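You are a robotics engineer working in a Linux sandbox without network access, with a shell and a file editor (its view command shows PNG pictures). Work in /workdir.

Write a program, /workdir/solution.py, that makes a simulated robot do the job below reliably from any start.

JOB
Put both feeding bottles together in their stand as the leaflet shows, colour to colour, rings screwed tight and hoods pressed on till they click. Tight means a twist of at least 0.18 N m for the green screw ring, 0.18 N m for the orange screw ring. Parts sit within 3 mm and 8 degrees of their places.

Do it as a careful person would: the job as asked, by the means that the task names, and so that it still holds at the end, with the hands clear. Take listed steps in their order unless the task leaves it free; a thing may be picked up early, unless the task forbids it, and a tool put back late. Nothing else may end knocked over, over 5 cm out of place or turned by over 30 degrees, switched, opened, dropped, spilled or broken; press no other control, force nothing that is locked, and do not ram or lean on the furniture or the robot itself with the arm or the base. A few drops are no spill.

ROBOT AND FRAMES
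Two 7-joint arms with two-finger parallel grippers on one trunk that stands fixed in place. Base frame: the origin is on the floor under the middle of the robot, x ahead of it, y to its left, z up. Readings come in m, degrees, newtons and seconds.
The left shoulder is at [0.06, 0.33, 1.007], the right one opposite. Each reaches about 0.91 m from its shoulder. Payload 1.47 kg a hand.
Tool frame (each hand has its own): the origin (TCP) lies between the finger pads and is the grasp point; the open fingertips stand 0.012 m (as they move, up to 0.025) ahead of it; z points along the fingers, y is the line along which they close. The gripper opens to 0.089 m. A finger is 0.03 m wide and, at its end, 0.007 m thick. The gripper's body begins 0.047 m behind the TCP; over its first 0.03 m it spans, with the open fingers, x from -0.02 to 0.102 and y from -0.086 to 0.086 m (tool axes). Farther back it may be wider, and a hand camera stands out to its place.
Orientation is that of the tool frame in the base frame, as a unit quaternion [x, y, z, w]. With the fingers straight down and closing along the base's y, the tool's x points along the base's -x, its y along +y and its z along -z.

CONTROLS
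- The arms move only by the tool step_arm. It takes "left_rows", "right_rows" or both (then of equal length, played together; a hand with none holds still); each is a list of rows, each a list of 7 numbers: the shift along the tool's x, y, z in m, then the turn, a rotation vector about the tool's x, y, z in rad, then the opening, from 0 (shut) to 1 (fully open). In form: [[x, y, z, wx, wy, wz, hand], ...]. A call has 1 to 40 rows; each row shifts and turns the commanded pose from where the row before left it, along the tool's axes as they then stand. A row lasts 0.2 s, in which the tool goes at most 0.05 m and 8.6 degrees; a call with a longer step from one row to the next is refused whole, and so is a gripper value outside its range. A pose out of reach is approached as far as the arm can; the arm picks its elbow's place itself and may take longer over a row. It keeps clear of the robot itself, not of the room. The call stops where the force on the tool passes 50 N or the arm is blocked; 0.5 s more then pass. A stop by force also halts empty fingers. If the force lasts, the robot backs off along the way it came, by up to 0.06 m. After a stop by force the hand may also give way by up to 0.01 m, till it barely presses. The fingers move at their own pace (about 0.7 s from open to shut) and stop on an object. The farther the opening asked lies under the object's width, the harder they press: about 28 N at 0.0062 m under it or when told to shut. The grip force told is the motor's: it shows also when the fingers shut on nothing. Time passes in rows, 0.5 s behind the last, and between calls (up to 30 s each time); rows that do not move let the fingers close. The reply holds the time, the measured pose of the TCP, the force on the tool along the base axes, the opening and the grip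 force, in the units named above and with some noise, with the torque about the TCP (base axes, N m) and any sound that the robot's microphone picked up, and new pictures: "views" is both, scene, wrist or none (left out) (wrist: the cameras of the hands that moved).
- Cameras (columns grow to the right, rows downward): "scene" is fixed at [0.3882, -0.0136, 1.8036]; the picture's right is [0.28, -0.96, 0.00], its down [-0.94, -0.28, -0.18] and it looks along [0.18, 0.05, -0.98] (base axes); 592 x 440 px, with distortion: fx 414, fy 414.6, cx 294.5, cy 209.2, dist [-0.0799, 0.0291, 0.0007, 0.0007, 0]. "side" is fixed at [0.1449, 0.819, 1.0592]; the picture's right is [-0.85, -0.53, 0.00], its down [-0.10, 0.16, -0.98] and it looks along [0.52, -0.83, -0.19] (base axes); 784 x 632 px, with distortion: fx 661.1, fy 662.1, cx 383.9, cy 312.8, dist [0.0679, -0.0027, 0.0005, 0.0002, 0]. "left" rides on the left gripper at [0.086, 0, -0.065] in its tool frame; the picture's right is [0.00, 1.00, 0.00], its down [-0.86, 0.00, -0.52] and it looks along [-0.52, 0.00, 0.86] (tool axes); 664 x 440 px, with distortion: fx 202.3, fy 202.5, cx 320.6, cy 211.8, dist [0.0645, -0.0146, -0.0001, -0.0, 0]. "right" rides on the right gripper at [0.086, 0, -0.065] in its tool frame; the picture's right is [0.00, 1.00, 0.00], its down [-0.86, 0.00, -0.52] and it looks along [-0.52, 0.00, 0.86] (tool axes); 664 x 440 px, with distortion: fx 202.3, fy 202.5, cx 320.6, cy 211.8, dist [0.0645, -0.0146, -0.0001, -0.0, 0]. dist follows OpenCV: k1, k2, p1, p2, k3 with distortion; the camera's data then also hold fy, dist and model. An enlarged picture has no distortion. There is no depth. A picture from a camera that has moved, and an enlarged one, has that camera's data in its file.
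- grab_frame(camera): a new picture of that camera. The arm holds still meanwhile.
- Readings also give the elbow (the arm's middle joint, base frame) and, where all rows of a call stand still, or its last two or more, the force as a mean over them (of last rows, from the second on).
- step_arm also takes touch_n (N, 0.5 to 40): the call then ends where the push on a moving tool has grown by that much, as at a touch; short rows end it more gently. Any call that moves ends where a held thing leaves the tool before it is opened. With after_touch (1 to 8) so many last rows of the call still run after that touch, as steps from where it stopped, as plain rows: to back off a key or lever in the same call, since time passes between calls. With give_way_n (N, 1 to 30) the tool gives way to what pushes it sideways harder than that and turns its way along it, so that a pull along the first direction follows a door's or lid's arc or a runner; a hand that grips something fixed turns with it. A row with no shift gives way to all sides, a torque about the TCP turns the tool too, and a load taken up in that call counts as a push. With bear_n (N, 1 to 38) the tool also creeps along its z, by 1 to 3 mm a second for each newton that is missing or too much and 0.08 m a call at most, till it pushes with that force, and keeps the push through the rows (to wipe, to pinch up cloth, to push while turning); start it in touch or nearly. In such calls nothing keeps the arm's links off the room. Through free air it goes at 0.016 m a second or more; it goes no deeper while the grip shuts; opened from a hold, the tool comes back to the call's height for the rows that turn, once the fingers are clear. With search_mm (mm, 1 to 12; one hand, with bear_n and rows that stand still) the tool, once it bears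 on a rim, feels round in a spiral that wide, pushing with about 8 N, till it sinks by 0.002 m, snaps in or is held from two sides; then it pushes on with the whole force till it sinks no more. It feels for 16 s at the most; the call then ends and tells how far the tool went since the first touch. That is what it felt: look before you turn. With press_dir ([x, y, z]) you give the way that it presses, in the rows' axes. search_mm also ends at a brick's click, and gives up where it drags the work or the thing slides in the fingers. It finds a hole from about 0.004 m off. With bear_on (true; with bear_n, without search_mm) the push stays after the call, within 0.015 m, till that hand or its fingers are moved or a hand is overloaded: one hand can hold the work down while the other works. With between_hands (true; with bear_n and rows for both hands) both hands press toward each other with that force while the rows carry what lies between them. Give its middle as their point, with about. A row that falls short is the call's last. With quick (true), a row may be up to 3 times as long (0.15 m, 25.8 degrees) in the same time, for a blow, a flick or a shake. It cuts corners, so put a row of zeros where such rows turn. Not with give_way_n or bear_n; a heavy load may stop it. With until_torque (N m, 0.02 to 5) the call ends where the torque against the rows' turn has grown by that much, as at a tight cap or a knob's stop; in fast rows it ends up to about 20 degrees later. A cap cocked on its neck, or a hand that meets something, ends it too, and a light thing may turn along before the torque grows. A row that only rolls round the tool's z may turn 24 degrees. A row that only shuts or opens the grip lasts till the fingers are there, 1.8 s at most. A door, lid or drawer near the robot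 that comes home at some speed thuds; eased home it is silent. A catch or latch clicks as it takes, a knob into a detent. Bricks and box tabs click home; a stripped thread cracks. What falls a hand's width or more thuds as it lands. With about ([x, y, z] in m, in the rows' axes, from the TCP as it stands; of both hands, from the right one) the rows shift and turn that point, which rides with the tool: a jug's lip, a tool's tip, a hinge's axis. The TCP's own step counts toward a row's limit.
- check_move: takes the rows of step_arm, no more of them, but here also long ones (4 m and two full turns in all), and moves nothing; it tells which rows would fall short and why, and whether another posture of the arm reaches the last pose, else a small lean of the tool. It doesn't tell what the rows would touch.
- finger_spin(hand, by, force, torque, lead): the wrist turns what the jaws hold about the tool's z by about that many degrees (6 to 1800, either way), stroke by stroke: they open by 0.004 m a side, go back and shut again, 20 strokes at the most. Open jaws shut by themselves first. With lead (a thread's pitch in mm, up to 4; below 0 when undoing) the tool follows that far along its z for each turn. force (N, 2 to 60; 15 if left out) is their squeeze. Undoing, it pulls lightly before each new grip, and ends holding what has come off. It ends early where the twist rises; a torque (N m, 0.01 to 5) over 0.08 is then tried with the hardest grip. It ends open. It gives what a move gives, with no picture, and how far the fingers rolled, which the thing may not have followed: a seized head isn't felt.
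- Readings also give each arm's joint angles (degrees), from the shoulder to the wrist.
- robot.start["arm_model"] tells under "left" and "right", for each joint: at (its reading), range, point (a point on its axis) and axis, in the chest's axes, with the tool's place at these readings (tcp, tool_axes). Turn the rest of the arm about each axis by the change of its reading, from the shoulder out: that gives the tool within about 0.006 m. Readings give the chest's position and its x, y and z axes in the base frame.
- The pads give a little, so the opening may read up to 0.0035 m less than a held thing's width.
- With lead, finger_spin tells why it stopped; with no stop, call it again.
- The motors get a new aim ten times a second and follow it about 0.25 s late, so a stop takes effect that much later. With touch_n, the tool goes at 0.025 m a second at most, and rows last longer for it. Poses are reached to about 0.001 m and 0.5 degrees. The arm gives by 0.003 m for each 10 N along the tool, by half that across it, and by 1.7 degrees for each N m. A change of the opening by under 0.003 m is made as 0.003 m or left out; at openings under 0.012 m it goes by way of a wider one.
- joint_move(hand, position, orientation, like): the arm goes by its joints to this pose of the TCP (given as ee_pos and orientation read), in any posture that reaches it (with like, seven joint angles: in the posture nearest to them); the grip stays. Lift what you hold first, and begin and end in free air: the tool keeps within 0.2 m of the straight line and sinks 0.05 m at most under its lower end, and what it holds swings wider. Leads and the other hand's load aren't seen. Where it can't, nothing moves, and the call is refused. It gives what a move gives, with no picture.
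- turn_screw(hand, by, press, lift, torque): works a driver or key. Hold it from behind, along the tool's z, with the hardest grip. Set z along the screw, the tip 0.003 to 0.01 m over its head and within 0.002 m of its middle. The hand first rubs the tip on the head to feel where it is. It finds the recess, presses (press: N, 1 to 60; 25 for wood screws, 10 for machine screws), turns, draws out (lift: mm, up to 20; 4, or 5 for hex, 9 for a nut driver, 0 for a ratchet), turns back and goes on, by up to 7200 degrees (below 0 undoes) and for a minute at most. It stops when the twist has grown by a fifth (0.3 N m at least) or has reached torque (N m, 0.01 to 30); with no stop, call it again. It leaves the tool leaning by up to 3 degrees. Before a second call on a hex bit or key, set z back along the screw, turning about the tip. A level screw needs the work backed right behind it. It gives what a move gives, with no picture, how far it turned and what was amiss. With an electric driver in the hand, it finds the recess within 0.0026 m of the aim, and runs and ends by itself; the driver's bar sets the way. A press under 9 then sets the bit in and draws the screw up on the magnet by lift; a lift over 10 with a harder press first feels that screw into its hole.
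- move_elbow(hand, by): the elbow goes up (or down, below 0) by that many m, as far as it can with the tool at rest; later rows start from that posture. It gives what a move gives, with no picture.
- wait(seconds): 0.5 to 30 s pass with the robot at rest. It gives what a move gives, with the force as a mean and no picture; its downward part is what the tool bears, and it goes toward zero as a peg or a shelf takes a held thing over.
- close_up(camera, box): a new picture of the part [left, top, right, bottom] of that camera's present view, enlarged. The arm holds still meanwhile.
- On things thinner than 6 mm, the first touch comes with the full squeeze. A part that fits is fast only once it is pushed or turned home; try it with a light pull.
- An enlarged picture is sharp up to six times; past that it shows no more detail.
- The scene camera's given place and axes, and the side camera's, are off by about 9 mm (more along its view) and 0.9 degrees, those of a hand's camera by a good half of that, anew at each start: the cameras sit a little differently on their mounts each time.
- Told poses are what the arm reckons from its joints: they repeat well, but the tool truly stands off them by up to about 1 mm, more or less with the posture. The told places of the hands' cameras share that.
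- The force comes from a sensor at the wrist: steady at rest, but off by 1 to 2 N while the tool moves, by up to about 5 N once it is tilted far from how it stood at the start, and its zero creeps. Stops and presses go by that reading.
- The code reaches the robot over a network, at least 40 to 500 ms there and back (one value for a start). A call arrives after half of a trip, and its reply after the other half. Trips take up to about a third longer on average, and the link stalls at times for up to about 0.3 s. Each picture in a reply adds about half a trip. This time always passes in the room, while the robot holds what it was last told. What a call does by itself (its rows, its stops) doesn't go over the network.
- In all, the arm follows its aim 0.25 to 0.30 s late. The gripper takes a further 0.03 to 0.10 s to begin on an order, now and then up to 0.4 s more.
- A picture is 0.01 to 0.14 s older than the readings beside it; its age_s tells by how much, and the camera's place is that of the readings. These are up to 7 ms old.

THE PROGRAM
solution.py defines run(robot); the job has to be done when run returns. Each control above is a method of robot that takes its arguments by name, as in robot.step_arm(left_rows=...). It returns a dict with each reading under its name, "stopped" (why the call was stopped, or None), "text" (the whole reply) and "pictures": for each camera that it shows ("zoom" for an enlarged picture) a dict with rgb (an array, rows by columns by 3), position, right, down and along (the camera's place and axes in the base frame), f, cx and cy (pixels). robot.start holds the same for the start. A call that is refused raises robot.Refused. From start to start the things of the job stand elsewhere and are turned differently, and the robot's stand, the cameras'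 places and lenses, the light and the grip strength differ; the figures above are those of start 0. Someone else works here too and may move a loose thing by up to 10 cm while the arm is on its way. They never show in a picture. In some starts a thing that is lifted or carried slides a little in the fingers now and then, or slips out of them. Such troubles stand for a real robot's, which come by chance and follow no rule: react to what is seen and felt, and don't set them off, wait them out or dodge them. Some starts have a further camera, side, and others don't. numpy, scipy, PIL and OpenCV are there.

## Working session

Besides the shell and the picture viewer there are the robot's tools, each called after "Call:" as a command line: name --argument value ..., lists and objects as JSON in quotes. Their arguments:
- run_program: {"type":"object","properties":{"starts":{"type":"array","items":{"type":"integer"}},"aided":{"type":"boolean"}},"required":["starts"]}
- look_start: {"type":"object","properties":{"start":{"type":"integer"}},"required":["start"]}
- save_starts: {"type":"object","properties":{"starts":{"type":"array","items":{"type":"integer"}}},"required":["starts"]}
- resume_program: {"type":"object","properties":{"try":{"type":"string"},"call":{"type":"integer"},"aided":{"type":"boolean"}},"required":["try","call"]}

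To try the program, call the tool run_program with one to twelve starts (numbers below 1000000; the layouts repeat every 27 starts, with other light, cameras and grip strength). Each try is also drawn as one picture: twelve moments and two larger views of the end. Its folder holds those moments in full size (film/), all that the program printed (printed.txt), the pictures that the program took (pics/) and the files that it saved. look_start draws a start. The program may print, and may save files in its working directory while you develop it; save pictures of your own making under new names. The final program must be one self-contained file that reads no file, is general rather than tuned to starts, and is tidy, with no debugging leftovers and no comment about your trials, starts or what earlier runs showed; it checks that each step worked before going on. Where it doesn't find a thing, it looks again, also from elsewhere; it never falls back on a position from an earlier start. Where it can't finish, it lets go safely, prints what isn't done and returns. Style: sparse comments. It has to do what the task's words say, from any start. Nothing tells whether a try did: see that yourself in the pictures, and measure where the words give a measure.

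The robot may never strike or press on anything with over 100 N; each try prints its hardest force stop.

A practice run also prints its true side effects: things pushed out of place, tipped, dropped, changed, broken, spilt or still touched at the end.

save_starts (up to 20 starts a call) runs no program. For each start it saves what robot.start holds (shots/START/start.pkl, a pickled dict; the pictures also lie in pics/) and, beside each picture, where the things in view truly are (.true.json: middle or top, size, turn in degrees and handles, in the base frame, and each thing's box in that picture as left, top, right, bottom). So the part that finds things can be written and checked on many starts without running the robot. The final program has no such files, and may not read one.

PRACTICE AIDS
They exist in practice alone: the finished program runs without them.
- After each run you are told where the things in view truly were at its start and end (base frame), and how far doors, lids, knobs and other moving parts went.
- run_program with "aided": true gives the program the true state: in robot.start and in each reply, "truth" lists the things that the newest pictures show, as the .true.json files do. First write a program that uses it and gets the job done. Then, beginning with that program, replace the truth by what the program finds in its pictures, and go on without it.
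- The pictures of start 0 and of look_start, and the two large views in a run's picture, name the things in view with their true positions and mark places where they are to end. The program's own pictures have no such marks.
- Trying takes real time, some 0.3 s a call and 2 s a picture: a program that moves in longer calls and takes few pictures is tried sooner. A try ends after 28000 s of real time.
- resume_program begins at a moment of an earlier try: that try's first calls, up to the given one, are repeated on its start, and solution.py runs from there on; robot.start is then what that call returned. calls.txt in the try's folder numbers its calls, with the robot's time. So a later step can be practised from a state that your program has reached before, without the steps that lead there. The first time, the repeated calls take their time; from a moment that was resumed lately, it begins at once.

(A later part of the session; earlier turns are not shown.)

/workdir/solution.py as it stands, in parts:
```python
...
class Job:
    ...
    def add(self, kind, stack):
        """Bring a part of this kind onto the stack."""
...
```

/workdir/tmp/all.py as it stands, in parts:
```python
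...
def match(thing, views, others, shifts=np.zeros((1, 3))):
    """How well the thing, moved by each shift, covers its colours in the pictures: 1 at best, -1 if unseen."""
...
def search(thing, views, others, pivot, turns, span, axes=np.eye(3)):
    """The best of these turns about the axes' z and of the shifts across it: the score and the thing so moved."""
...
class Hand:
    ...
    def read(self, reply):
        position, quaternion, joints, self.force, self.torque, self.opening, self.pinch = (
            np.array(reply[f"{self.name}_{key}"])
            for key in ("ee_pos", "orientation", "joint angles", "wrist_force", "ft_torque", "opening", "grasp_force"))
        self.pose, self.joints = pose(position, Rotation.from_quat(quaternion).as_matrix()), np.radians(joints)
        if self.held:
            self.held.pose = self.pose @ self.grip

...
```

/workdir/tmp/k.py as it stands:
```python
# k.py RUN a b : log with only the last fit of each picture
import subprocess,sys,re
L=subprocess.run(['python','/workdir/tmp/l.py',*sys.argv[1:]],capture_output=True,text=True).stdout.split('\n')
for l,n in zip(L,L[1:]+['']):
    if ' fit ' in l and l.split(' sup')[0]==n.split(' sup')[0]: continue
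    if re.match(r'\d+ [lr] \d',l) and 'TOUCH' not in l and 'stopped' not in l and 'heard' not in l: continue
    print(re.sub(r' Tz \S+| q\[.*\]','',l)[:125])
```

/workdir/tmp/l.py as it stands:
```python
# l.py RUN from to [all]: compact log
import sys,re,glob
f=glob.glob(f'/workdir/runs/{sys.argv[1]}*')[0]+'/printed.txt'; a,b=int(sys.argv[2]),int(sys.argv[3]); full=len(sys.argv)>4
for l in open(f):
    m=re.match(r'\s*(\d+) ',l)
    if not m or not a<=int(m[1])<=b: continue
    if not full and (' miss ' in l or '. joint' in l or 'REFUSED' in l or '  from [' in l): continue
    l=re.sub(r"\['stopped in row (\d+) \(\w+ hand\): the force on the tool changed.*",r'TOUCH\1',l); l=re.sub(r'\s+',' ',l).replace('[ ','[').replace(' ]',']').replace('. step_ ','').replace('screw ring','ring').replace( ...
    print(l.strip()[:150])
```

```bash
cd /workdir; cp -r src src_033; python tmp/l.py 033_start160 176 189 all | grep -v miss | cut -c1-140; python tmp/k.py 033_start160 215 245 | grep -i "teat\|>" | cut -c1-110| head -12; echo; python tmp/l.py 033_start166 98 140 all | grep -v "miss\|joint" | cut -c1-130
```

```text
176 . joint r [574.8 -100.5 1008.4] F [-0.4 -0.6 0.] Tz -0.14 op 41.1 0.0 dq 0
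177 . joint r [422.4 -100.4 908.1] F [0.2 -0.6 0.] Tz -0.04 op 41.1 0.0 dq 1
178 . joint r [377.6 -157.4 898.6] F [-0.2 -1.4 -0.1] Tz 0.00 op 41.1 0.1 dq 1
180 fit teat sup 0.97 n 88 mv [0.9 -2.6 0.] 0.0
181 r 17 [377.9 -159.9 817.9] F [0.3 -0.4 0.2] Tz 0.01 op 41.1 0.1
182 fit teat sup 0.88 n 78 mv [0.7 -0.1 0.] 0.0
183 r 1 [379.4 -159.6 818.4] F [0.2 -0.5 0.1] Tz 0.01 op 41.1 0.0
184 r 17 [379.7 -159.1 769.3] F [0.1 -1. 0.2] Tz 0.00 op 41.1 0.1
185 r 2 [379.7 -159.1 769.4] F [-0.1 -1. 0.6] Tz 0.00 op 28.5 2.5
186 r 2 [379.7 -159.1 769.4] F [-0.1 -1. 0.7] Tz 0.01 op 28.5 2.1
187 r 10 [378.6 -159.6 807.6] F [0.3 -0.9 -0.2] Tz 0.01 op 26.7 0.0 ['stopped in row 9 (right hand): the held thing left the tool; the comma
187 !! TROUBLE stopped in row 9 (right hand): the held thing left the tool; the commanded pose is now the measured one
187 > recover
231 teat [598. -213. 761.]
231 teat [378. -158. 761.]
231 > add teat green stack
231 > pick right tilt 0 cost 1 w31 teat
235 fit teat sup 0.98 n 89 mv [0.5 -2.1 0.] 0.0
237 fit teat sup 0.82 n 77 mv [0.3 -0.2 0.] 0.0
244 fit teat sup 1.00 n 45 mv [1. 0.9 0.8] 0.7
244 > seat right green stack

98 l 10 [591.3 -139.1 866.7] F [0.3 0.1 -0.6] Tz -0.02 op 53.6 27.7
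99 l 4 [591.3 -138.4 922.] F [0.6 0.4 -0.8] Tz -0.03 op 53.6 27.5
100 fit orange bottle sup 0.98 n 205 mv [0.5 0.1 0.6] 0.5
100 fit orange bottle sup 0.97 n 204 mv [0.5 0. 0.7] 0.5
100 > seat left orange stack
104 fit orange bottle sup 0.94 n 204 mv [0.1 0. 0.1] 0.1
104 fit orange bottle sup 0.94 n 203 mv [0.1 0. 0.2] 0.1
104 fit orange stack sup 0.99 n 151 mv [0.6 -0.4 0.] 0.0
105 l 2 [668.8 177.1 911.] F [0. -0.3 -0.5] Tz 0.02 op 53.6 27.5
106 l 2 [669.1 177.6 867.] F [-0.1 0.5 -0.4] Tz -0.02 op 53.6 27.6
107 fit orange bottle sup 0.96 n 204 mv [0. 0. -0.] 0.0
107 fit orange bottle sup 0.96 n 204 mv [0. 0. -0.] 0.0
107 fit orange stack sup 0.78 n 100 mv [0.9 0.8 0.] 0.0
107 fit orange stack sup 0.78 n 100 mv [0.5 0.8 0.] 0.0
108 l 1 [670.1 177.8 863.5] F [0. 0.1 -0.5] Tz 0.01 op 53.6 27.1
109 l 28 [669.9 177.6 849.8] F [-0.5 0. -0.6] Tz -0.01 op 53.6 27.2 TOUCH6
110 fit orange bottle sup 0.92 n 203 mv [-0. 0. 0.] 0.0
110 fit orange bottle sup 0.93 n 203 mv [-0. 0. 0.] 0.0
111 l 40 [670.5 177.5 850.9] F [-0.4 0.2 -0.2] Tz 0.00 op 53.6 27.8 TOUCH2
112 fit orange bottle sup 0.93 n 202 mv [-0. 0. 0.] 0.0
112 fit orange bottle sup 0.93 n 202 mv [0. 0. 0.] 0.0
113 l 40 [670.2 177.6 850.6] F [-0.3 0.4 -0.3] Tz 0.00 op 53.6 27.3 TOUCH3
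114 fit orange bottle sup 0.94 n 203 mv [-0. -0. -0.] 0.0
114 fit orange bottle sup 0.94 n 203 mv [0. -0. -0.] 0.0
115 l 40 [670.4 177.6 850.7] F [-0.1 0.4 -0.3] Tz -0.01 op 53.6 27.7 TOUCH2
116 fit orange bottle sup 0.93 n 203 mv [-0. -0. -0.] 0.0
116 fit orange bottle sup 0.93 n 203 mv [-0. -0. -0.] 0.0
117 l 40 [670.2 177.6 850.5] F [-0.5 0.4 -0.2] Tz -0.01 op 53.6 27.4 TOUCH3
118 fit orange bottle sup 0.93 n 203 mv [-0. -0. -0.] 0.0
118 fit orange bottle sup 0.93 n 203 mv [-0. -0. -0.] 0.0
119 l 40 [670.3 177.6 850.6] F [-0.3 0.6 0.2] Tz -0.01 op 53.6 27.2 TOUCH3
120 fit orange bottle sup 0.93 n 203 mv [-0. -0. -0.] 0.0
120 fit orange bottle sup 0.93 n 203 mv [-0. -0. -0.] 0.0
120 !! TROUBLE the orange bottle did not go down onto its seat
120 > recover
121 l 4 [670.3 177.8 867.3] F [-0.2 0.1 -0.2] Tz -0.01 op 53.6 27.8
122 l 16 [669.9 178. 1022.4] F [0.6 0.5 -0.4] Tz -0.01 op 53.6 27.5
122 > add bottle orange stack
122 > seat left orange stack
125 fit orange bottle sup 0.97 n 203 mv [-0. -0. 0.1] 0.1
125 fit orange bottle sup 0.97 n 203 mv [-0. -0. 0.1] 0.1
125 fit orange stack sup 0.99 n 147 mv [1.5 -1. 0.] 0.0
126 l 2 [672.7 176.7 910.9] F [0.4 -0.1 -0.8] Tz 0.01 op 53.6 27.5
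127 l 2 [673.3 176.5 867.] F [0.4 -0.1 -0.3] Tz 0.02 op 53.6 27.1
128 fit orange bottle sup 0.97 n 203 mv [-0. 0. -0.1] 0.1
128 fit orange bottle sup 0.97 n 203 mv [-0. 0. -0.1] 0.1
128 fit orange stack sup 0.92 n 96 mv [0.4 -0.2 0.] 0.0
129 l 1 [673.2 176.1 863.] F [0.2 0. -0.3] Tz 0.01 op 53.6 27.3
130 l 28 [672.5 176.2 850.9] F [-0.4 0.2 -0.3] Tz 0.01 op 53.6 27.6 TOUCH5
131 fit orange bottle sup 0.99 n 203 mv [-0. -0. 0.] 0.0
131 fit orange bottle sup 0.99 n 203 mv [-0. -0. 0.] 0.0
132 l 40 [672.5 176.3 850.6] F [0.3 0. -0.5] Tz 0.02 op 53.6 27.3 TOUCH3
133 fit orange bottle sup 0.98 n 203 mv [0. 0. 0.] 0.0
133 fit orange bottle sup 0.98 n 203 mv [0. 0. 0.] 0.0
134 l 40 [672.5 176.5 833.4] F [1. 0. -0.2] Tz 0.02 op 53.6 27.3
135 l 29 [673.7 176. 831.9] F [-1.7 1.1 2.8] Tz 0.03 op 53.6 27.6 TOUCH13
136 fit orange bottle sup 0.97 n 177 mv [0. -0.2 0.2] 0.5
136 fit orange bottle sup 0.99 n 184 mv [-0. -0.3 0.4] 0.8
137 l 2 [675.1 175.3 829.6] F [-0.3 0. -0.4] Tz 0.00 op 65.6 0.0
138 l 3 [676.3 174.4 873.] F [0.4 -0.1 0.1] Tz 0.02 op 66.0 0.0
139 l 3 [675.7 174.6 907.8] F [-0.1 -0.1 -0.2] Tz 0.00 op 65.6 0.1
139 > inspect left orange bottle orange stack
140 fit orange bottle sup 0.97 n 228 mv [1.3 -0.2 1.2] 0.6
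140 rating 0.39
140 fit orange bottle sup 0.51 n 234 mv [-1.8 -0.1 0.2] 1.1
140 rating 0.00
140 fit orange bottle sup 0.56 n 212 mv [-1.5 1.4 -0.6] 2.1
140 rating 0.00
140 fit orange bottle sup 0.60 n 204 mv [0.7 1.9 -0.6] 3.5
140 rating 0.00
140 fit orange bottle sup 0.51 n 208 mv [2.3 1.6 -0.2] 2.5
140 rating 0.00
140 fit orange bottle sup 0.65 n 211 mv [2.9 -0.5 0.] 2.6
140 rating 0.03
140 fit orange bottle sup 0.61 n 200 mv [2.3 -1. 0.5] 0.9
140 rating 0.06
140 fit orange bottle sup 0.58 n 100 mv [-0.5 0.3 -0.1] 1.3
140 rating 0.04
140 fit orange bottle sup 0.42 n 241 mv [0.6 -1.3 1.1] 2.7
140 rating 0.01
140 > add vent tube green stack
140 > pick left tilt -75 cost 24 w41 q[-7, 39, -1, 73, 2, 69, 41] vent
```

```bash
cd /workdir && python tmp/l.py 033_start167 240 257 all | grep -v miss | cut -c1-140; python tmp/l.py 033_start167 588 601 all | grep -v miss | cut -c1-140;  python tmp/k.py 033_start167 601 670 | grep -i "hood\|>" | cut -c1-110| head -22
```

```text
240 r 2 [360.8 -449.5 1080.1] F [-0.4 0.3 0.4] Tz 0.00 op 64.7 0.1
241 . joint r [554.9 132.2 896.9] F [-0.6 0.9 0.] Tz -0.04 op 64.7 0.0 dq 0
243 fit green ring sup 0.80 n 174 mv [-0.3 0.3 0.] 0.0
244 r 18 [555.4 131.6 812.7] F [-0.2 -0.1 0.6] Tz 0.00 op 64.7 0.0
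245 fit green ring sup 0.95 n 164 mv [0.2 -0.4 0.] 0.0
246 r 1 [555.5 131.6 812.5] F [-0.1 0. 0.3] Tz 0.00 op 64.7 0.0
247 r 15 [555.4 130.9 767.3] F [-0.1 0.3 0.4] Tz -0.01 op 64.7 0.0
248 r 2 [555.4 130.9 767.3] F [-0.2 0.3 0.4] Tz -0.02 op 46.1 0.0
250 !! TROUBLE the fingers did not close on the green ring
250 > recover
251 r 10 [554.3 130.5 811.8] F [-0.2 0.7 0.6] Tz -0.02 op 46.1 0.0
252 r 16 [553.8 129.7 965.9] F [0. 0.2 0.7] Tz -0.02 op 46.1 0.0
252 > add ring green stack
252 > pick right tilt 15 cost 8 w55 q[43, 33, 0, 87, 1, 45, -3] green ring
253 r 2 [553.7 129.3 965.2] F [-0.2 0.3 0.7] Tz -0.02 op 64.7 0.2
254 . joint r [554.5 130.9 897.] F [-0.3 0.6 0.2] Tz -0.02 op 64.7 0.2 dq 1
256 fit green ring sup 0.00 n 175 mv [0.1 0.1 0.] 0.0
256 fit green ring sup 0.00 n 173 mv [0.3 0.1 0.] 0.0
256 !! TROUBLE the green ring is not where it was
256 > recover
257 r 7 [553.8 131.3 962.2] F [0.1 0.4 0.6] Tz -0.01 op 64.7 0.1
257 > survey
588 . joint r [580.6 -169.5 1044.3] F [-0.1 -0.3 0.6] Tz 0.00 op 64.4 0.1 dq 7
589 . joint r [465.9 267.7 898.9] F [0.1 -0.8 0.8] Tz 0.02 op 64.4 0.0 dq 1
591 fit orange hood sup 1.00 n 103 mv [-0.7 0.5 -0.] 0.0
592 r 15 [464.6 269.8 825.4] F [-0.1 -0.6 0.9] Tz 0.00 op 64.4 0.1
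593 fit orange hood sup 1.00 n 100 mv [0.4 -0. -0.] 0.0
594 r 1 [464.6 269.7 825.3] F [0. -0.7 0.9] Tz 0.01 op 64.4 0.1
595 r 19 [465.7 269.7 768.6] F [-0.2 -0.5 1.2] Tz 0.00 op 64.4 0.1
596 r 2 [465.7 269.8 768.8] F [-0.4 -0.5 1.1] Tz 0.00 op 55.1 24.5
597 r 2 [465.7 269.8 768.8] F [-0.2 -0.5 1.2] Tz 0.00 op 55.1 24.6
598 r 10 [465.3 269.5 813.5] F [0. -0.4 0.4] Tz -0.01 op 55.1 24.4
599 r 4 [465.7 269.7 869.5] F [-0.3 -0.4 0.9] Tz -0.02 op 48.4 0.0 ['stopped in row 4 (right hand): the held thing left the tool; the comman
599 !! TROUBLE stopped in row 4 (right hand): the held thing left the tool; the commanded pose is now the measured one
599 > recover
604 > survey
642 orange hood [448. 300. 765.]
642 > add hood orange stack
642 > pick right tilt 15 cost 5 w55 orange hood
646 fit orange hood sup 1.00 n 104 mv [0.3 0.2 -0.] 0.0
648 fit orange hood sup 1.00 n 100 mv [0. -0.1 -0.] 0.0
655 fit orange hood sup 0.98 n 93 mv [0. -0.6 -0.2] 0.4
655 > seat right orange stack
659 fit orange hood sup 0.99 n 92 mv [-0. 0. -0.1] 0.1
662 fit orange hood sup 0.99 n 93 mv [-0. 0. -0.] 0.2
665 fit orange hood sup 0.94 n 89 mv [-0. 0. -0.] 0.2
668 > inspect right orange hood orange stack
669 fit orange hood sup 0.75 n 101 mv [-0.3 0.8 -0.6] 3.6
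669 fit orange hood sup 0.51 n 104 mv [-0.4 -0.5 1.4] 2.9
669 fit orange hood sup 0.56 n 70 mv [0.1 0. 0.8] 0.3
669 fit orange hood sup 0.59 n 103 mv [1.7 1.7 -0.2] 3.3
669 fit orange hood sup 0.39 n 102 mv [2.8 0.7 0.2] 2.2
669 fit orange hood sup 0.47 n 101 mv [2.3 0.3 -0.3] 0.5
669 fit orange hood sup 0.36 n 102 mv [0.5 -0.4 -0.1] 0.4
669 fit orange hood sup 0.54 n 102 mv [-1.1 -4.4 -4.4] 1.2
669 fit orange hood sup 0.42 n 101 mv [0.4 -2. -0.1] 1.4
669 > press orange stack
```

```bash
cd /workdir && cat > tmp/t67.py <<'E'
# lowering attempts per seat, by kind; final twists; press forces
import glob,re,collections,sys
S=collections.defaultdict(list); tw=[]; pr=[]
for b in sys.argv[1:]:
  for f in sorted(glob.glob(f'/workdir/runs/{b}_*/printed.txt')):
    L=open(f).read().split('\n'); kind=None
    for i,l in enumerate(L):
        m=re.match(r'\s*(\d+)\s+> add (.*) \w+ stack',l)
        if m: kind=m[2]
        if re.match(r'\s*(\d+)\s+> seat',l):
            t=[]; end='?'
            for x in L[i+1:]:
                if 'stopped in row' in x and 'force on the tool' in x: t.append(re.search(r'row (\d+)',x)[1]+'@'+re.search(r'\[ *\S+ +\S+ +(\d+)',x)[1])
                if '> inspect' in x: end='ok'; break
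                if 'TROUBLE' in x: end='T'; break
            S[kind].append((len(t),end,f.split('start')[1][:3],t))
for k,v in S.items():
    print(k,sorted(collections.Counter((n,e) for n,e,*_ in v).items()))
    for n,e,r,t in v:
        if n>=3: print('    ',r,e,' '.join(t))
E
python tmp/t67.py 030 031 032 033
```

```text
bottle [((0, 'T'), 1), ((1, 'ok'), 62), ((2, 'ok'), 3), ((3, 'ok'), 3), ((4, 'ok'), 2), ((5, 'ok'), 1), ((6, 'T'), 1), ((6, 'ok'), 1)]
     136 ok 6@849 2@850 2@850 2@850 13@831
     143 ok 6@850 3@850 6@846 10@831
     144 ok 7@849 4@850 18@829 10@828
     148 ok 10@847 2@847 25@829
     156 ok 6@851 3@851 3@850 3@850 3@850 11@831
     161 ok 6@847 3@846 12@828
     166 T 6@849 2@850 3@850 2@850 3@850 3@850
     166 ok 5@850 3@850 13@831
vent tube [((0, 'T'), 4), ((0, 'ok'), 27), ((1, 'ok'), 43)]
teat [((1, 'ok'), 15), ((2, 'ok'), 37), ((3, 'ok'), 10), ((4, 'ok'), 2)]
     139 ok 9@910 12@908 36@899
     139 ok 12@909 11@909 36@899 10@900
     143 ok 11@912 40@903 12@902
     143 ok 19@909 13@909 13@909
     146 ok 12@909 12@909 39@900
     147 ok 10@909 10@910 40@900
     152 ok 12@910 11@909 39@900
     155 ok 9@914 13@912 40@903
     161 ok 12@910 11@911 9@900
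     163 ok 10@910 13@909 36@900
     164 ok 11@913 11@913 11@911 35@903
     167 ok 12@910 13@909 36@900
screw ring [((1, 'ok'), 43), ((2, 'ok'), 19), ((3, 'ok'), 1), ((4, 'ok'), 1)]
     147 ok 26@893 10@894 10@894 28@888
     161 ok 26@894 10@894 19@890
hood [((0, 'ok'), 3), ((1, 'ok'), 57), ((2, 'ok'), 3), ((6, 'T'), 3)]
     136 T 25@890 13@890 11@890 12@891 13@891 12@891
     136 T 25@891 14@890 11@890 11@891 11@891 17@891
     136 T 25@891 15@891 11@891 11@891 12@891 18@891
```

```bash
cd /workdir && cat src/10_kin.py; ./build.sh; python - <<'E'
import ast,re,collections
s=open('/workdir/solution.py').read(); t=ast.parse(s)
names=collections.Counter(re.findall(r'[A-Za-z_]\w*',s))
defs=set()
for n in ast.walk(t):
    if isinstance(n,(ast.FunctionDef,ast.ClassDef)): defs.add(n.name)
    if isinstance(n,ast.Name) and isinstance(n.ctx,ast.Store): defs.add(n.id)
    if isinstance(n,ast.Attribute) and isinstance(n.ctx,ast.Store): defs.add(n.attr)
    if isinstance(n,(ast.Import,ast.ImportFrom)): defs|={a.asname or a.name for a in n.names}
print('once:',[d for d in defs if names[d]<2])
for f in ast.walk(t):
    if isinstance(f,ast.FunctionDef):
        st={n.id for n in ast.walk(f) if isinstance(n,ast.Name) and isinstance(n.ctx,ast.Store)}|{a.arg for a in f.args.args}
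        ld={n.id for n in ast.walk(f) if isinstance(n,ast.Name) and isinstance(n.ctx,ast.Load)}
        u=st-ld-{'_','self'}
        if u: print(f.name,u)
print(collections.Counter(min(len(l)//5*5,200) for l in s.split('\n') if len(l)>120))
E
```

```text
"""Assemble two feeding bottles in their stand: bottles, vent tubes, teats, rings, hoods."""
import collections
import contextlib
import dataclasses
import functools
import itertools

import cv2
import numpy as np
from scipy import ndimage
from scipy.spatial import ConvexHull
from scipy.spatial.distance import cdist
from scipy.spatial.transform import Rotation

MM = 1e-3
TABLE = 0.74
HANDS = ("left", "right")
COLOURS = ("green", "orange")
X, Y, UP = np.eye(3)
FULL_OPENING = 0.0888


class Trouble(Exception):
    """A step did not work out."""


# ---------------------------------------------------------------- geometry

def unit(v):
    return v / np.maximum(np.linalg.norm(v, axis=-1, keepdims=True), 1e-12)


def turn(axis, degrees):
    return Rotation.from_rotvec(np.multiply.outer(np.radians(degrees), axis)).as_matrix()


def pose(position=(0, 0, 0), axes=np.eye(3)):
    position, axes = np.asarray(position, float), np.asarray(axes, float)
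    T = np.zeros(np.broadcast_shapes(position.shape[:-1], axes.shape[:-2]) + (4, 4))
    T[..., :3, :3], T[..., :3, 3], T[..., 3, 3] = axes, position, 1
    return T


def shifted(T, by):
    return pose(T[..., :3, 3] + by, T[..., :3, :3])


def apply(T, points):
    return points @ np.swapaxes(T[..., :3, :3], -1, -2) + T[..., None, :3, 3]


def inverse(T):
    return np.linalg.inv(T)


def about(centre, axes):
    return pose(centre - axes @ centre, axes)


def along(position, axis):
    """A pose whose z lies along the given axis."""
    z = unit(np.asarray(axis, float))
    y = unit(np.cross(z, X if abs(z[2]) > 0.9 else -UP))
    return pose(position, np.column_stack([np.cross(y, z), y, z]))


def angle(a, b):
    return np.degrees(np.arccos(np.clip(np.sum(unit(a) * unit(b), -1), -1, 1)))


def tool_axes(heading, lean=0.0):
    """Fingers down, hand camera behind the heading; lean swings the fingertips toward the heading."""
    return turn(UP, heading) @ turn(Y, -np.asarray(lean, float)) @ np.diag([-1.0, 1, -1])


def between(A, B, count):
    """Poses on the straight way from A to B, without A."""
    share = np.arange(1, count + 1)[:, None] / count
    spin = Rotation.from_matrix(A[:3, :3].T @ B[:3, :3]).as_rotvec()
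    return pose(A[:3, 3] + share * (B[:3, 3] - A[:3, 3]),
                A[:3, :3] @ Rotation.from_rotvec(share * spin).as_matrix())


def line(A, B, step):
    degrees = np.degrees(Rotation.from_matrix(A[:3, :3].T @ B[:3, :3]).magnitude())
    return between(A, B, 1 + int(max(np.linalg.norm((B - A)[:3, 3]) / step, degrees / 7)))


# ---------------------------------------------------------------- the robot's body

def fingertip(width):
    """How far the fingertips stand ahead of the TCP at this opening."""
    return np.sqrt(0.055 ** 2 - (width / 2 - 0.009) ** 2) - 0.030


def lattice(xs, ys, zs, radius):
    return np.array([(x, y, z, radius) for x in xs for y in ys for z in zs])


def with_radii(centres, radii):
    return np.concatenate([centres, np.broadcast_to(radii, centres.shape[:-1])[..., None]], -1)


def carried(T, spheres):
    return with_radii(apply(T, spheres[:, :3]), spheres[:, 3])


def apart(spheres, others):
    """The least gap between each set of spheres and the others."""
    flat = spheres.reshape(-1, 4)
    gaps = (cdist(flat[:, :3], others[:, :3]) - others[:, 3]).min(1) - flat[:, 3]
    return gaps.reshape(spheres.shape[:-1]).min(-1)


TRUNK = np.vstack([lattice([0.06], (-0.33, 0.33), (0.7, 0.8, 0.9), 0.08), lattice([0], [0], (0.05, 0.35), 0.22)])


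def hand_spheres(width):
    """Rows of x, y, z, radius in the tool frame."""
    w, tip = width / 2 / MM, fingertip(width) / MM
    swing = np.arcsin((w - 9) / 55)
    knuckle = np.array([35 + 56 * np.sin(swing + 0.56), -91 + 56 * np.cos(swing + 0.56)])
    root, joint = np.array([35, -91]), np.array([w + 11, tip - 46])
    links = [a + s * (b - a) for a, b in ((root, knuckle), (joint, knuckle)) for s in (0.3, 0.6, 0.85)]
    side = np.vstack([
        lattice((-12.8, -6.4, 0, 6.4, 12.8), [w + 3.2], tip - np.array([3.2, 11, 19, 28, 37]), 3.2),
        lattice((-4.5, 4.5), [w + 10], tip - np.array([12, 20, 28, 36]), 3.6),
        lattice((-7, 7), [joint[0]], [joint[1], joint[1] - 9], 8),
        [(0, y, z, 10) for y, z in links]])
    body = np.vstack([
        lattice((-14, 0, 14), (-41, -21, 0, 21, 41), [-58], 12),
        lattice((-11, 11), (-34, 0, 34), [-78], 19),
        lattice((-9, 9), (-27, 0, 27), (-104, -130), 27),
        lattice([-47], (-10, 10), (-90, -107), 13),
        lattice([89], [0], [-73], 22),
        [(45, 0, -111, 9), (58, 0, -102, 9), (71, 0, -92, 9)]])
    return np.vstack([side, side * (1, -1, 1, 1), body]) * MM


class Arm:
    """Kinematics of one arm, for whole batches of joint angles (radians)."""

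    POSTURE = np.array([0, 0.05, 1, 0, 0.15, 0, 0.1])

    def __init__(self, start, hand):
        model = start["arm_model"][hand]
        chest = pose(start["chest position"], np.array(start["chest axes"]).T)
        self.at = np.radians(model["at"])
        self.low, self.high = np.radians(model["range"]).T
        self.points = apply(chest, np.array(model["point"]))
        self.axes = unit(np.array(model["axis"]) @ chest[:3, :3].T)
        axes = Rotation.from_matrix(np.array(model["tool_axes"]).T).as_matrix()
        self.tool = chest @ pose(model["tcp"], axes)
        self.shoulder = self.points[1]
        self.cross = np.cross(np.eye(3), self.axes[:, None])
        shoulder, upper, elbow, wrist, flange = self.points[[1, 2, 3, 4, 6]]
        forearm = self.axes[4] * np.sign(self.axes[4] @ (elbow - wrist))
        links = [(2, shoulder + s * (upper - shoulder), 0.08) for s in (0, 0.35, 0.7)]
        links += [(3, elbow, 0.085)]
        links += [(4, wrist + s * forearm, 0.066) for s in (0.07, 0.14, 0.21, 0.28)]
        links += [(4, wrist + s * self.axes[5], 0.06) for s in (-0.045, 0, 0.045)]
        links += [(4, wrist + 0.07 * forearm + s * self.axes[5], 0.06) for s in (-0.04, 0.04)]
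        links += [(5, flange - s * self.tool[:3, 2], 0.05) for s in (0.015, 0.055, 0.1)]
        self.link = np.array([link[0] for link in links])
        self.centres = np.array([link[1] for link in links])
        self.radii = np.array([link[2] for link in links])

    def frames(self, q):
        d = (q - self.at)[..., None, None]
        R = np.eye(3) + np.sin(d) * self.cross + (1 - np.cos(d)) * (self.cross @ self.cross)
        F = pose(self.points - (R @ self.points[..., None])[..., 0], R)
        for j in range(1, 7):
            F[..., j, :, :] = F[..., j - 1, :, :] @ F[..., j, :, :]
        return F

    def forward(self, q):
        return self.frames(q)[..., 6, :, :] @ self.tool

    def spheres(self, q):
        F = self.frames(q)[..., self.link, :, :]
        return with_radii((F[..., :3, :3] @ self.centres[..., None])[..., 0] + F[..., :3, 3], self.radii)

    def stretch(self, tools):
        """How far the wrist is from the shoulder with the tool in these poses, at the least."""
        return np.linalg.norm(tools[..., :3, 3] - 0.247 * tools[..., :3, 2] - self.shoulder, axis=-1) - 0.076

    def slack(self, q):
        """Degrees left to the nearest joint limit."""
        return np.degrees(np.minimum(q - self.low, self.high - q).min(-1))

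    def solve(self, goals, q, rounds=30, posture=True):
        """Joint angles for each goal, starting from q, and whether they reach it."""
        q = np.array(np.broadcast_to(q, (len(goals), 7)))
        for k in range(rounds + 1):
            F = self.frames(q)
            T = F[:, 6] @ self.tool
            spin = Rotation.from_matrix(goals[:, :3, :3] @ np.swapaxes(T[:, :3, :3], 1, 2)).as_rotvec()
            miss = np.hstack([goals[:, :3, 3] - T[:, :3, 3], 0.25 * spin])
            if k == rounds:
                return q, np.linalg.norm(miss, axis=1) < 0.7 * MM
            axes = (F[..., :3, :3] @ self.axes[..., None])[..., 0]
            points = (F[..., :3, :3] @ self.points[..., None])[..., 0] + F[..., :3, 3]
            Jt = np.concatenate([np.cross(axes, T[:, None, :3, 3] - points), 0.25 * axes], 2)
            J = np.swapaxes(Jt, 1, 2)
            wish = np.zeros_like(q)
            if posture and k < rounds - 6:
                wish = np.clip(q, self.low + 0.5, self.high - 0.5) - q - 0.3 * self.POSTURE * q
            damping = 1e-5 + 0.05 * np.sum(miss ** 2, 1)
            rest = miss[..., None] - J @ wish[..., None]
            step = wish + (Jt @ np.linalg.solve(J @ Jt + damping[:, None, None] * np.eye(6), rest))[..., 0]
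            step /= np.maximum(1, np.abs(step).max(1, keepdims=True) / 0.5)
            q = q + step
            if posture and k < rounds // 2:
                q[:, 6] = (q[:, 6] + np.pi) % (2 * np.pi) - np.pi
            q = np.clip(q, self.low, self.high)

    def postures(self, goals, wrists=(0,)):
        """Elbow-up solutions for the goals, one set for each seed of the forearm's roll."""
        out = goals[:, :3, 3] - 0.2 * goals[:, :3, 2] - self.shoulder
        found = []
        for wrist in wrists:
            q = np.tile(np.radians([0, 15, 0, 100, wrist, 60, 0]), (len(goals), 1))
            q[:, 0] = np.arctan2(out[:, 1], out[:, 0]) * self.axes[0, 2]
            x = self.forward(q)[:, :3, :2]
            roll = np.arctan2(*np.einsum("nij,ni->jn", x, goals[:, :3, 0])[::-1])
            q[:, 6] = roll * (self.axes[6] @ self.tool[:3, 2])
            found.append(self.solve(goals, q))
        return np.concatenate([f[0] for f in found]), np.concatenate([f[1] for f in found])

    def follow(self, q, goals):
        """The joint path along which the arm itself would track the goals (steps, batch, 4, 4)."""
        path, good = [], np.ones(len(q), bool)
        for goal in goals:
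            q, reached = self.solve(goal, q, 4, posture=False)
            good &= reached & (self.slack(q) > 3)
            path.append(q)
        return np.array(path), good
1943 solution.py
once: ['run', '__str__']
Counter({120: 16, 125: 9, 130: 4, 135: 1})
```

```bash
cd /workdir && awk 'length>120 {print FILENAME":"FNR": "$0}' src/*.py | sed 's/^src\///'
```

```text
20_shapes.py:124:         return [np.concatenate(column) for column in zip(*(layer.outline(eye) for layer in self.layers[1:] or self.layers))]
30_vision.py:47:         free = self.frames(points) & np.all(np.sum(centres ** 2, 1) - (2 * rays @ centres.T - ahead) * ahead > radii ** 2, 1)
30_vision.py:52:                 steps = np.clip(rays[near, None] @ toward + np.arange(-reach, reach, 2 * MM), 0, depth[near, None] - 1.5 * MM)
30_vision.py:116:         best, each = np.argmax(trust * (1 - 0.4 * np.linspace(-1, 1, len(trust))[:, None] ** 2), 0), np.arange(len(points))
30_vision.py:191:     T, support = fit(pose(shifts[score.argmax(), 0]), MOUNT[:3, 3], outline, list(outlines), (4, 4, 4, 0.35, 0.35, 0.35),
30_vision.py:259:         slope = np.linalg.norm(sample(view.image, view.project(outer)) - sample(view.image, view.project(inner)), axis=-1)
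30_vision.py:264:     return [thing.at(shifted(trials[k // len(shifts)], shifts[k % len(shifts)])) for k in peaks[np.argsort(-scores.flat[peaks])[:8]]]
40_survey.py:6: GRID = np.stack(np.meshgrid(np.arange(0.2, 1.15, CELL), np.arange(-0.8, 0.7, CELL), [TABLE], indexing="ij"), -1)[:, :, 0]
40_survey.py:54:     """Places on the table at which the thing's outline shows in the nearest views, whatever the light does to its colour."""
40_survey.py:123:         for heading in np.linspace(0, 360, int(max(18 * np.sin(np.radians(tilt)), 8 if tilt % 180 else 1)), endpoint=False):
40_survey.py:170:     """Give the wanted things the best-rated places that nothing else has taken; if thorough, also toppled or discoloured."""
40_survey.py:189:             found += [way for stack in known if next_kind(stack) == thing.kind for way in perch(thing, stack, views, known)]
40_survey.py:208:             cv2.circle(taken, view.project(np.array(centre)).astype(int).tolist(), int(1.4 * view.f * radius / depth), 1, -1)
50_scene.py:42:             if stack.pose is None and twin.pose is not None and stack.last is not None and not conflict(stack.at(stack.last), twin):
60_rig.py:93:         """Go down toward the goal, the last stretch slowly and in circles of this radius; tells whether it met something."""
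60_rig.py:146:         ways = [(0, *leave, *via, *arrive, 1) for leave, arrive in itertools.product(*detours) for via in ((), (2,), (3,))]
60_rig.py:147:         for way in sorted(ways, key=lambda way: 0.3 * len(way) + np.abs(np.diff([nodes[k] for k in way], axis=0)).sum()):
60_rig.py:181:         return np.vstack([carried(tool, hand_spheres(hand.opening)[:-4]), carried(other.pose, hand_spheres(other.opening))])
60_rig.py:201:         uv = np.clip(sight.project(points[:, None] + margin * np.vstack([sight.axes.T[:2], -sight.axes.T[:2]])), 0, sight.size)
70_plan.py:44:     grips = [pose(level * UP, tool_axes(0, -tilt)) @ pose((side, 0, depth - fingertip(width))) for level, depth, tilt, side in variants]
70_plan.py:45:     return Grasp(width, waist, order, ROLLS[:, None] @ np.array(grips), np.array([cost + 300 * abs(side) for *_, side in variants]))
70_plan.py:58:     return dataclasses.replace(grasp, costs=grasp.costs + 25 * ramp(np.abs(tilts - 53), 30, 15) + 10 * ramp(fall, 0.016, 0.032))
70_plan.py:95:     """Poses on the way to the tool poses. It leads straight down, but at its end so that the fingers straddle the part."""
70_plan.py:196:     """Two shifts of the tool that bring the part just gripped out from among its neighbours, or straight off a stack."""
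70_plan.py:199:     firsts = np.vstack([STRADDLE * UP, *(turn(UP, range(0, 360, 30)) @ way for way in ((0.03, 0, 0.035), (0.05, 0, 0.018)))])
70_plan.py:201:     tools = shifted(hand.aim, np.concatenate([np.linspace(0 * firsts, firsts, 8)[1:], np.linspace(firsts, lasts, 5)[1:]]))
70_plan.py:262:             stroke_cost = np.where(good, stroke_cost[live] + posture_cost(rig, screwer, path, [stack]).max(0) / 2, np.inf)
80_job.py:82:                 fits += [fitted(trial, 1) for trial in traces(part, view, others, pivot, range(-swing, swing + 1, 3), 0.024, axes)]
80_job.py:99:             seen[k] = len(visible_outline(stack, rig.sight(hand, tools[k]), self.scene.things(stack, hand.held) + load)[0])
80_job.py:254:                 plan, part = min(((plan_transfer(rig, part, stack), part) for part in parts), key=lambda pair: pair[0].cost)
```

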